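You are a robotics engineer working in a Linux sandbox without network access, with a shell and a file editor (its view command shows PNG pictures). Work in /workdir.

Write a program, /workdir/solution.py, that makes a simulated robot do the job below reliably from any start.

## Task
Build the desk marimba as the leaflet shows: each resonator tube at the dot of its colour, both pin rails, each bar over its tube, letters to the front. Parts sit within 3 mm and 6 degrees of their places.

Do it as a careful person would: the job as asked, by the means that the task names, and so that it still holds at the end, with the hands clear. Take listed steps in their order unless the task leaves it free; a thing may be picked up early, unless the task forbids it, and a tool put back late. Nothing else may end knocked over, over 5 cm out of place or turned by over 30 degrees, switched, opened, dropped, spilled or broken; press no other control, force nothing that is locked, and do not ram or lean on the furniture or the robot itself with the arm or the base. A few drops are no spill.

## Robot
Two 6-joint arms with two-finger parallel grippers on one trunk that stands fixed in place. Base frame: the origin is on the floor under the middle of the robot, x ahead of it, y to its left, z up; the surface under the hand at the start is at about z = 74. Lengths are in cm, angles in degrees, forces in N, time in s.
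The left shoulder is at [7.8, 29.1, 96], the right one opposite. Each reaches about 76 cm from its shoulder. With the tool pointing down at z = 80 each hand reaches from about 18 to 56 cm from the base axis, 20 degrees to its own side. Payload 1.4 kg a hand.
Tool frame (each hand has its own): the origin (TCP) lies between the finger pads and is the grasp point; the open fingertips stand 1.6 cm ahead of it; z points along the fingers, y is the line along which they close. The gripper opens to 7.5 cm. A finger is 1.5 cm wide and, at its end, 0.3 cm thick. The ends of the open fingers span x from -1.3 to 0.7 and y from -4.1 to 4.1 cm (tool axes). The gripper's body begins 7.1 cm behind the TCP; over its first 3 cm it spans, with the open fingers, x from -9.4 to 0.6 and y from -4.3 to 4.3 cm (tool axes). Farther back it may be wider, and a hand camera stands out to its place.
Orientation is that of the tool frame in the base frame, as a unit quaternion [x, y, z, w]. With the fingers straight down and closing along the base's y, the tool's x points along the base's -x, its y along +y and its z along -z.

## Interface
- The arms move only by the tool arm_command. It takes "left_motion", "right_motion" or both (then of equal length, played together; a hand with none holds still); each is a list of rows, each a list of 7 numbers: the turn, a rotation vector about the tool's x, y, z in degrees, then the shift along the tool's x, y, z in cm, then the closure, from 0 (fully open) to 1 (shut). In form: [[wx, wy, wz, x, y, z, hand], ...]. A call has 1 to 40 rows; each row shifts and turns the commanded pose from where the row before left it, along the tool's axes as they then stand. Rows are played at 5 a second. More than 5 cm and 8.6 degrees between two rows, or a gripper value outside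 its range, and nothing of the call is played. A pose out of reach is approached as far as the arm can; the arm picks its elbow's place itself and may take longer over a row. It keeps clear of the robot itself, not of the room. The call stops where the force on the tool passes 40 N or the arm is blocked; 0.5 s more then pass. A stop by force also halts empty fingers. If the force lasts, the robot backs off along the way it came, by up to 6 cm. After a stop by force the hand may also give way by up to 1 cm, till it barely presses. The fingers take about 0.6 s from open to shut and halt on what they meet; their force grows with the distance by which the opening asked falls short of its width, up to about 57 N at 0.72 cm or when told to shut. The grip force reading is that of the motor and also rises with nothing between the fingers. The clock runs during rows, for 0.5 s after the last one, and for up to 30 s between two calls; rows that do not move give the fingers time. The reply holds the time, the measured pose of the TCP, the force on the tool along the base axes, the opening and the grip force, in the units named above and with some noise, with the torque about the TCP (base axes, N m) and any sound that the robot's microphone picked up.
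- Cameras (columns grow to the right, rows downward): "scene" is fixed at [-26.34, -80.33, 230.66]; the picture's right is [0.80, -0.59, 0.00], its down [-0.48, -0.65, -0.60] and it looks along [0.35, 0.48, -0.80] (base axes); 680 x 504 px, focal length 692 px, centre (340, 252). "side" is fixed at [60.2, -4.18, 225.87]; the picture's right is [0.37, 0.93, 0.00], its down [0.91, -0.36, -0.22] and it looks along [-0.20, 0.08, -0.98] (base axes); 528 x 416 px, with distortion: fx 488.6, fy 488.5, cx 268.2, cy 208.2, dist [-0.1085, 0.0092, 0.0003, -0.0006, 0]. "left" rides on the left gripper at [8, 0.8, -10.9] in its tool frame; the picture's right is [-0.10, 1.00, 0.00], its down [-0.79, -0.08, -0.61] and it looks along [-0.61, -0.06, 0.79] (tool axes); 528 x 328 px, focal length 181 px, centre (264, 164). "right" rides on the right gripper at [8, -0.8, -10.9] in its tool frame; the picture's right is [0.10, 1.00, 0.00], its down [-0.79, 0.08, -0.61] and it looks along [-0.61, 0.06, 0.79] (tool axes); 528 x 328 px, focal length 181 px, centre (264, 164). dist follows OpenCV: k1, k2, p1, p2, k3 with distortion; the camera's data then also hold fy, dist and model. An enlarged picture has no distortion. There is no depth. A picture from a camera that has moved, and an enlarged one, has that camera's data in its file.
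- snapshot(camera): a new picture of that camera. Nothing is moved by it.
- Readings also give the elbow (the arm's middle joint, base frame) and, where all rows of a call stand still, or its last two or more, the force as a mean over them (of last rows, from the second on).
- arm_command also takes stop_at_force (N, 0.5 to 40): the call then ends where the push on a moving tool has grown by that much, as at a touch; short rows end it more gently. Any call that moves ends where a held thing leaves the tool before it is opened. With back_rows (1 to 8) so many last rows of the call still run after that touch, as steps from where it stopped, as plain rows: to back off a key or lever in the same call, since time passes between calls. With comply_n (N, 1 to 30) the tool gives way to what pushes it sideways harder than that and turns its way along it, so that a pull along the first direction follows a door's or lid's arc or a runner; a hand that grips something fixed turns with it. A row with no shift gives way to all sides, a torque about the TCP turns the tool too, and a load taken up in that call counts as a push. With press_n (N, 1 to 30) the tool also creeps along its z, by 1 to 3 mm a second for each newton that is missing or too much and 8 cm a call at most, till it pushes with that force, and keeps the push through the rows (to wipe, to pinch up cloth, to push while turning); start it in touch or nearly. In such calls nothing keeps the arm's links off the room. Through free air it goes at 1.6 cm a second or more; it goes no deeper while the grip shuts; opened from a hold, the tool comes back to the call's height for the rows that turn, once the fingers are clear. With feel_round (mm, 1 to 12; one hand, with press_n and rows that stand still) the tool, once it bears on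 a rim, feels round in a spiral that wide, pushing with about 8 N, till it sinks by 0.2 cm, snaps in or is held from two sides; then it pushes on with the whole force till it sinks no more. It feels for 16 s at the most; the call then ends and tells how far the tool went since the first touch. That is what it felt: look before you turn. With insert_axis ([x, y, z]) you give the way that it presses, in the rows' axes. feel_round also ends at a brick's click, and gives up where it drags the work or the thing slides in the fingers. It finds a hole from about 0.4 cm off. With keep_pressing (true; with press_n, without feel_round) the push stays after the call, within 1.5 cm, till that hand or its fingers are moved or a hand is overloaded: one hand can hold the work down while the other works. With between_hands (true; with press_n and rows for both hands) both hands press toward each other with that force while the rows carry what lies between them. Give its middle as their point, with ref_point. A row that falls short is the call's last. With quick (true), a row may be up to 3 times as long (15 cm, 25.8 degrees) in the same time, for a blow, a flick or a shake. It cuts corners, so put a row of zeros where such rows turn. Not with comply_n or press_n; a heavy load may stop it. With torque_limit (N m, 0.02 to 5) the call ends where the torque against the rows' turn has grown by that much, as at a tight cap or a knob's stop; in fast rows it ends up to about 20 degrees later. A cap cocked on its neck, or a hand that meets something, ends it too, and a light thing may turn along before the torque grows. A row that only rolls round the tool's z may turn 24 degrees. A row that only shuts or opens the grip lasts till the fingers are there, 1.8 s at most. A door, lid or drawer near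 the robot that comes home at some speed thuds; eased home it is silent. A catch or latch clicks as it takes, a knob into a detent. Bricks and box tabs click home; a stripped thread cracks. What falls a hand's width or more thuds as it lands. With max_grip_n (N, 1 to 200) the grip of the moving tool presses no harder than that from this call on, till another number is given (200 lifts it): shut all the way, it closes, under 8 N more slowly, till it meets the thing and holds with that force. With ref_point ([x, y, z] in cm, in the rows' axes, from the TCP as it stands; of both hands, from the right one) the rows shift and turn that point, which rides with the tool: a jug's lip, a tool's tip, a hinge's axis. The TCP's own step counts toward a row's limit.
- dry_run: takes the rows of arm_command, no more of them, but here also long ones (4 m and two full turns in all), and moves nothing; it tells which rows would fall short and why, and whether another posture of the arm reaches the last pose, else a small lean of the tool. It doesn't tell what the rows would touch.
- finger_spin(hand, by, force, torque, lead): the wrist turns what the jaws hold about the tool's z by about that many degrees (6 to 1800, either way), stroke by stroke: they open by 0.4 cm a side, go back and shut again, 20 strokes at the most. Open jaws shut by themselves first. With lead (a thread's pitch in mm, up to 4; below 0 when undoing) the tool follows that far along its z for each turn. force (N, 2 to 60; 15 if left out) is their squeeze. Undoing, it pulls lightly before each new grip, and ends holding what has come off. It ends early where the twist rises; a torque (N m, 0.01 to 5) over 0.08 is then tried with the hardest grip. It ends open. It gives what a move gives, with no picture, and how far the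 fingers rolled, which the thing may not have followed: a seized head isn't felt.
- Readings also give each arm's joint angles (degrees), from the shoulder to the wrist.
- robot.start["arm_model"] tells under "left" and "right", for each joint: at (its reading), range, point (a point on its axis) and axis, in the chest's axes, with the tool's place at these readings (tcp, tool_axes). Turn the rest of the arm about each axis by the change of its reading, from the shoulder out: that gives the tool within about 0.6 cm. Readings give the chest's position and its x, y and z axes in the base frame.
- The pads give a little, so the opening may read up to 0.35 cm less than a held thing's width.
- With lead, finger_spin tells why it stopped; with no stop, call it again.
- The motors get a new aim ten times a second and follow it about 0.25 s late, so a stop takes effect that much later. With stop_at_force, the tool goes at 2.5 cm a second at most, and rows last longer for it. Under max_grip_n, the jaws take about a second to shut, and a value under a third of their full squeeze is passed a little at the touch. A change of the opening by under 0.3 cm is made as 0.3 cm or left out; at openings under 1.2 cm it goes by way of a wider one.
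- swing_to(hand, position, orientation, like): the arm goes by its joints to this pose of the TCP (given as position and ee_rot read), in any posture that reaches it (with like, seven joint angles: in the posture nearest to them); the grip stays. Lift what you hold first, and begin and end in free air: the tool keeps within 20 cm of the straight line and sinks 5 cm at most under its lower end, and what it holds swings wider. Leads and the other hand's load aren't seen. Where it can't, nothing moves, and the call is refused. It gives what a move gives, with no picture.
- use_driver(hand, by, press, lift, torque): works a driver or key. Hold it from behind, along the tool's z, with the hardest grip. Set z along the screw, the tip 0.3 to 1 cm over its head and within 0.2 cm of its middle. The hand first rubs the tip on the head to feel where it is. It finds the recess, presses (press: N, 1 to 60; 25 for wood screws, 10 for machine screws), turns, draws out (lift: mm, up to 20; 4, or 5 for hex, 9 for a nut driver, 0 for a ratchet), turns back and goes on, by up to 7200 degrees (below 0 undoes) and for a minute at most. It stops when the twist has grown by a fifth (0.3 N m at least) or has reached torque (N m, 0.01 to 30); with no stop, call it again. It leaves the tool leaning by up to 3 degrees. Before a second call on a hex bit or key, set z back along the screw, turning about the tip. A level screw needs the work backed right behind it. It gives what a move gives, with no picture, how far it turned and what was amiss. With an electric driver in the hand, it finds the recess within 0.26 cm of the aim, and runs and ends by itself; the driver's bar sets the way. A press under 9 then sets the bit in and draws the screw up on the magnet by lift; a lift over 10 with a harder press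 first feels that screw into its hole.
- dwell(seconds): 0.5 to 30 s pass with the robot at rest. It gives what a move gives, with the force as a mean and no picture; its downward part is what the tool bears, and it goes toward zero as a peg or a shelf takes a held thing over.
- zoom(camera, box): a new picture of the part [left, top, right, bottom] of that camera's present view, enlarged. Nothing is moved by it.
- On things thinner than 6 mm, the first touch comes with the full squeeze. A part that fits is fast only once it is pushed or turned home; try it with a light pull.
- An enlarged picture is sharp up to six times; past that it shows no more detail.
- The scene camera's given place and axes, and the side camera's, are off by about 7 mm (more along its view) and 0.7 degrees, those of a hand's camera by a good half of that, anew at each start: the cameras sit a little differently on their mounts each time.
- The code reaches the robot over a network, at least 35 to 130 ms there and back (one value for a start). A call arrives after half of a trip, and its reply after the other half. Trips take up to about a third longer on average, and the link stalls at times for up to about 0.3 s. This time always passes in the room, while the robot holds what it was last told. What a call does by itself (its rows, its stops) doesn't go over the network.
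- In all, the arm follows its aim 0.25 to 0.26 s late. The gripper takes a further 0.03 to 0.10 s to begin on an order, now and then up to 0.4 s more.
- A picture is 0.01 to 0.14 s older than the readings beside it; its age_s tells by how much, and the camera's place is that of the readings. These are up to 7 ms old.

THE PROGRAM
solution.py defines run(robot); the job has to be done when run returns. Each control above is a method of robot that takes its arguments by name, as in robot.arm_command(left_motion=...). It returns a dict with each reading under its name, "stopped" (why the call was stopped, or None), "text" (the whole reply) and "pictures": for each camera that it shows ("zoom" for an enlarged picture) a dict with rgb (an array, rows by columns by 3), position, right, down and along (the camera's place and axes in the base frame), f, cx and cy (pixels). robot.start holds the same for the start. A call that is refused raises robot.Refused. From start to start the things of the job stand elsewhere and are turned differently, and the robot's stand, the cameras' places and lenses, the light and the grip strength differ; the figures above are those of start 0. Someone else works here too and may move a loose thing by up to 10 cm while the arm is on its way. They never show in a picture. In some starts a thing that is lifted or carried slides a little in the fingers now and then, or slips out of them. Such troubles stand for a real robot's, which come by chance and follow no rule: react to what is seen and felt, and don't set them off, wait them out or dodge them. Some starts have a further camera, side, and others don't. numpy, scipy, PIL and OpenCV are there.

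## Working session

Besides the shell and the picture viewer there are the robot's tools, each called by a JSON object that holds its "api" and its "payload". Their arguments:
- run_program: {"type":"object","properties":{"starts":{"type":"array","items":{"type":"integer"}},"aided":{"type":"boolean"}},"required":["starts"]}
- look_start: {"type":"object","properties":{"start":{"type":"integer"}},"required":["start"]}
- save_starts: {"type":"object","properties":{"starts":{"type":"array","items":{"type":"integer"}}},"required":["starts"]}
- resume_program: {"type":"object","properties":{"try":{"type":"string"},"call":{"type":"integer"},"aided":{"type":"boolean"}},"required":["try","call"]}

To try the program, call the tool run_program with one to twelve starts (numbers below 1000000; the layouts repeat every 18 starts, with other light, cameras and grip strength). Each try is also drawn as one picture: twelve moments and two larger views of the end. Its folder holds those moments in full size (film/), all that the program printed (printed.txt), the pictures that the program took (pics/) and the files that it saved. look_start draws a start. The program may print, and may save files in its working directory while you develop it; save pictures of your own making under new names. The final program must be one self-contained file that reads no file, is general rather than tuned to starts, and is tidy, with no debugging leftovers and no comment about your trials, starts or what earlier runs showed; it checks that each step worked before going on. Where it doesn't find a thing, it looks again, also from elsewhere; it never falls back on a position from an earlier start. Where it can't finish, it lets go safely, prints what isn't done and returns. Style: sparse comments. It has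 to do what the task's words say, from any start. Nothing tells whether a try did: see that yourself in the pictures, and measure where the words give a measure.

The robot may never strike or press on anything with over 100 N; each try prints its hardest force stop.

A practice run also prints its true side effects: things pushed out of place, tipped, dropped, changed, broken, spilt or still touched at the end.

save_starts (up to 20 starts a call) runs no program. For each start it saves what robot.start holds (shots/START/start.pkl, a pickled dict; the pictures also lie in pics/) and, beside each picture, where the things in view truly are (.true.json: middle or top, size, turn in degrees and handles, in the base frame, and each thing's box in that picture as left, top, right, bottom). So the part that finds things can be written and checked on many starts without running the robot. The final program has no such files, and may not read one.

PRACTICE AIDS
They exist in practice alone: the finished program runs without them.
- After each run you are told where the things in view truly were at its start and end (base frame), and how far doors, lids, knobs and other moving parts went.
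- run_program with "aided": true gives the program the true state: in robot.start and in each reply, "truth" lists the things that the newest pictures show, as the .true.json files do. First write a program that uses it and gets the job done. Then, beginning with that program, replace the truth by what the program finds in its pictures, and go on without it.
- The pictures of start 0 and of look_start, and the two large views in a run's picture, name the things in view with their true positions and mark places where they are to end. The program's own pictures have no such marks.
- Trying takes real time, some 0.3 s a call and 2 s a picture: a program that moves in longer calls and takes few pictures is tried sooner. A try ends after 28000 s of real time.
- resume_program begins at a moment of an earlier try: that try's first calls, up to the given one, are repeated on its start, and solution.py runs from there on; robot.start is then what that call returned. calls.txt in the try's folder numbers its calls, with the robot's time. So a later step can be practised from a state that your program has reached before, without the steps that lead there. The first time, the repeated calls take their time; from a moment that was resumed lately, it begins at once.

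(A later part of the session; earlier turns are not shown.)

View /tmp/mid.png

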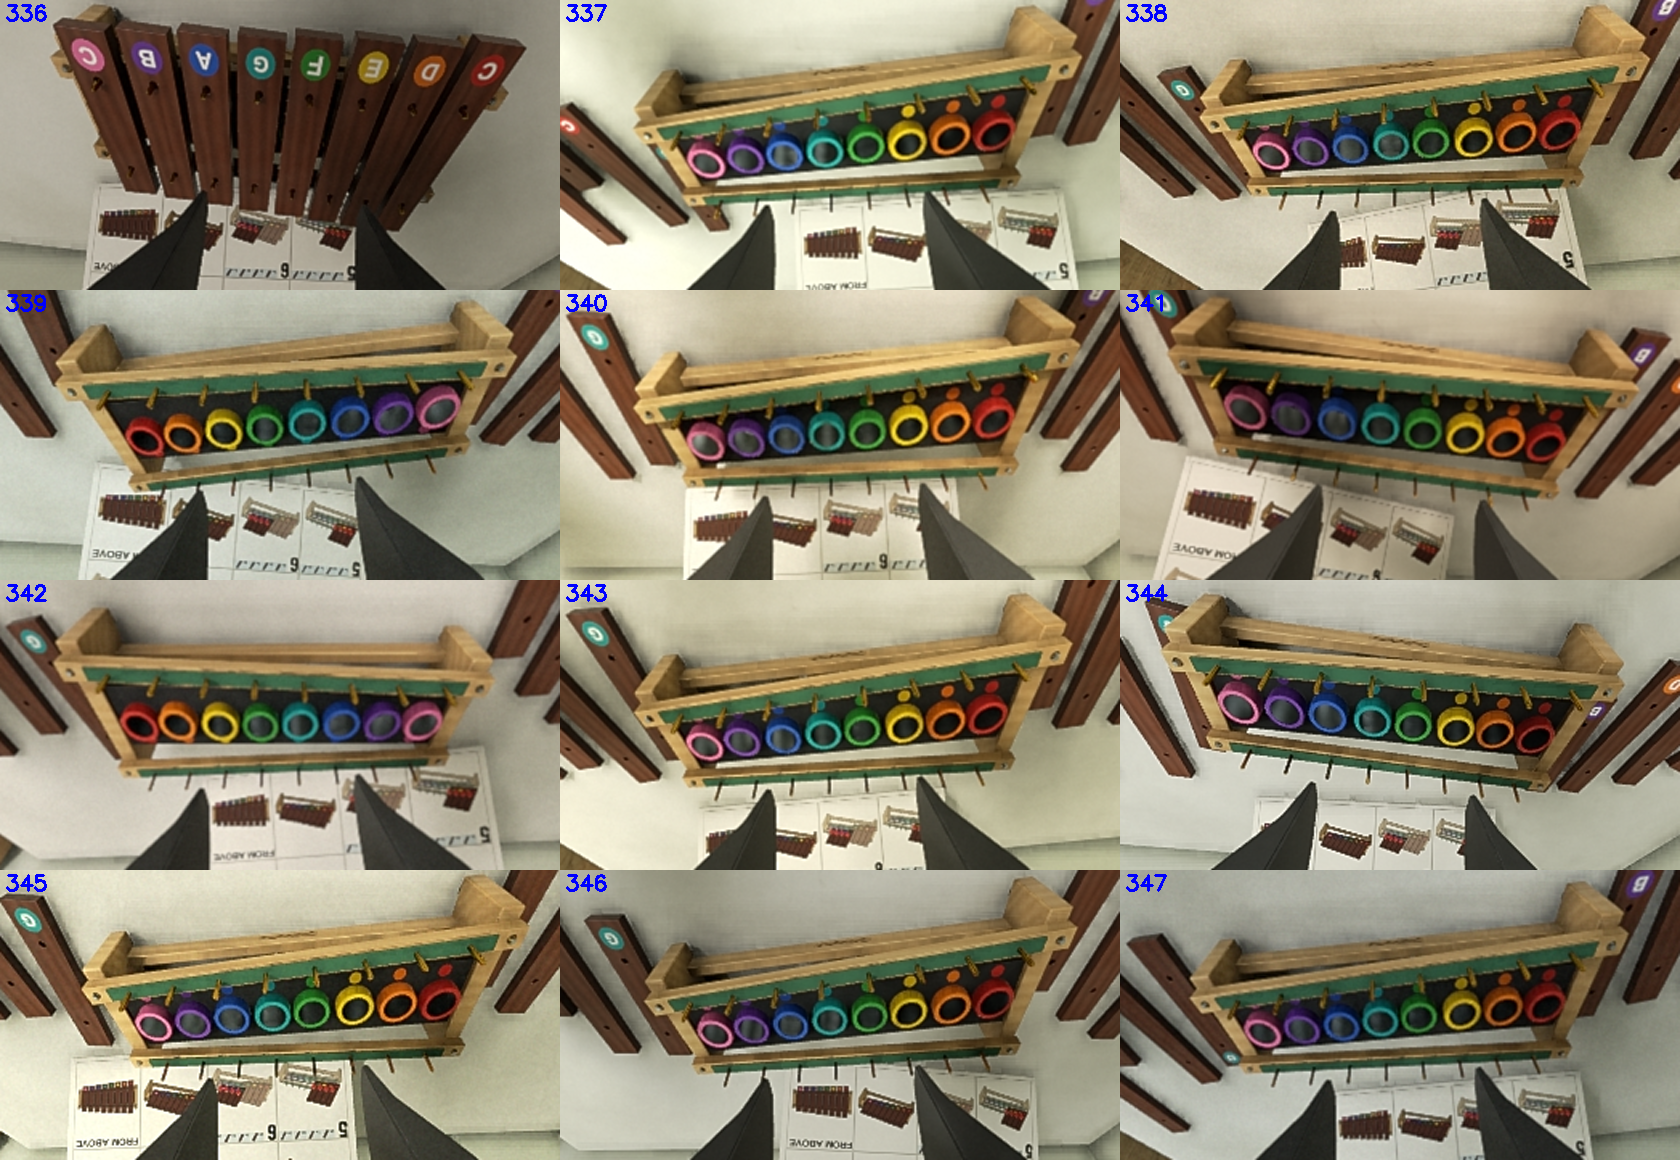

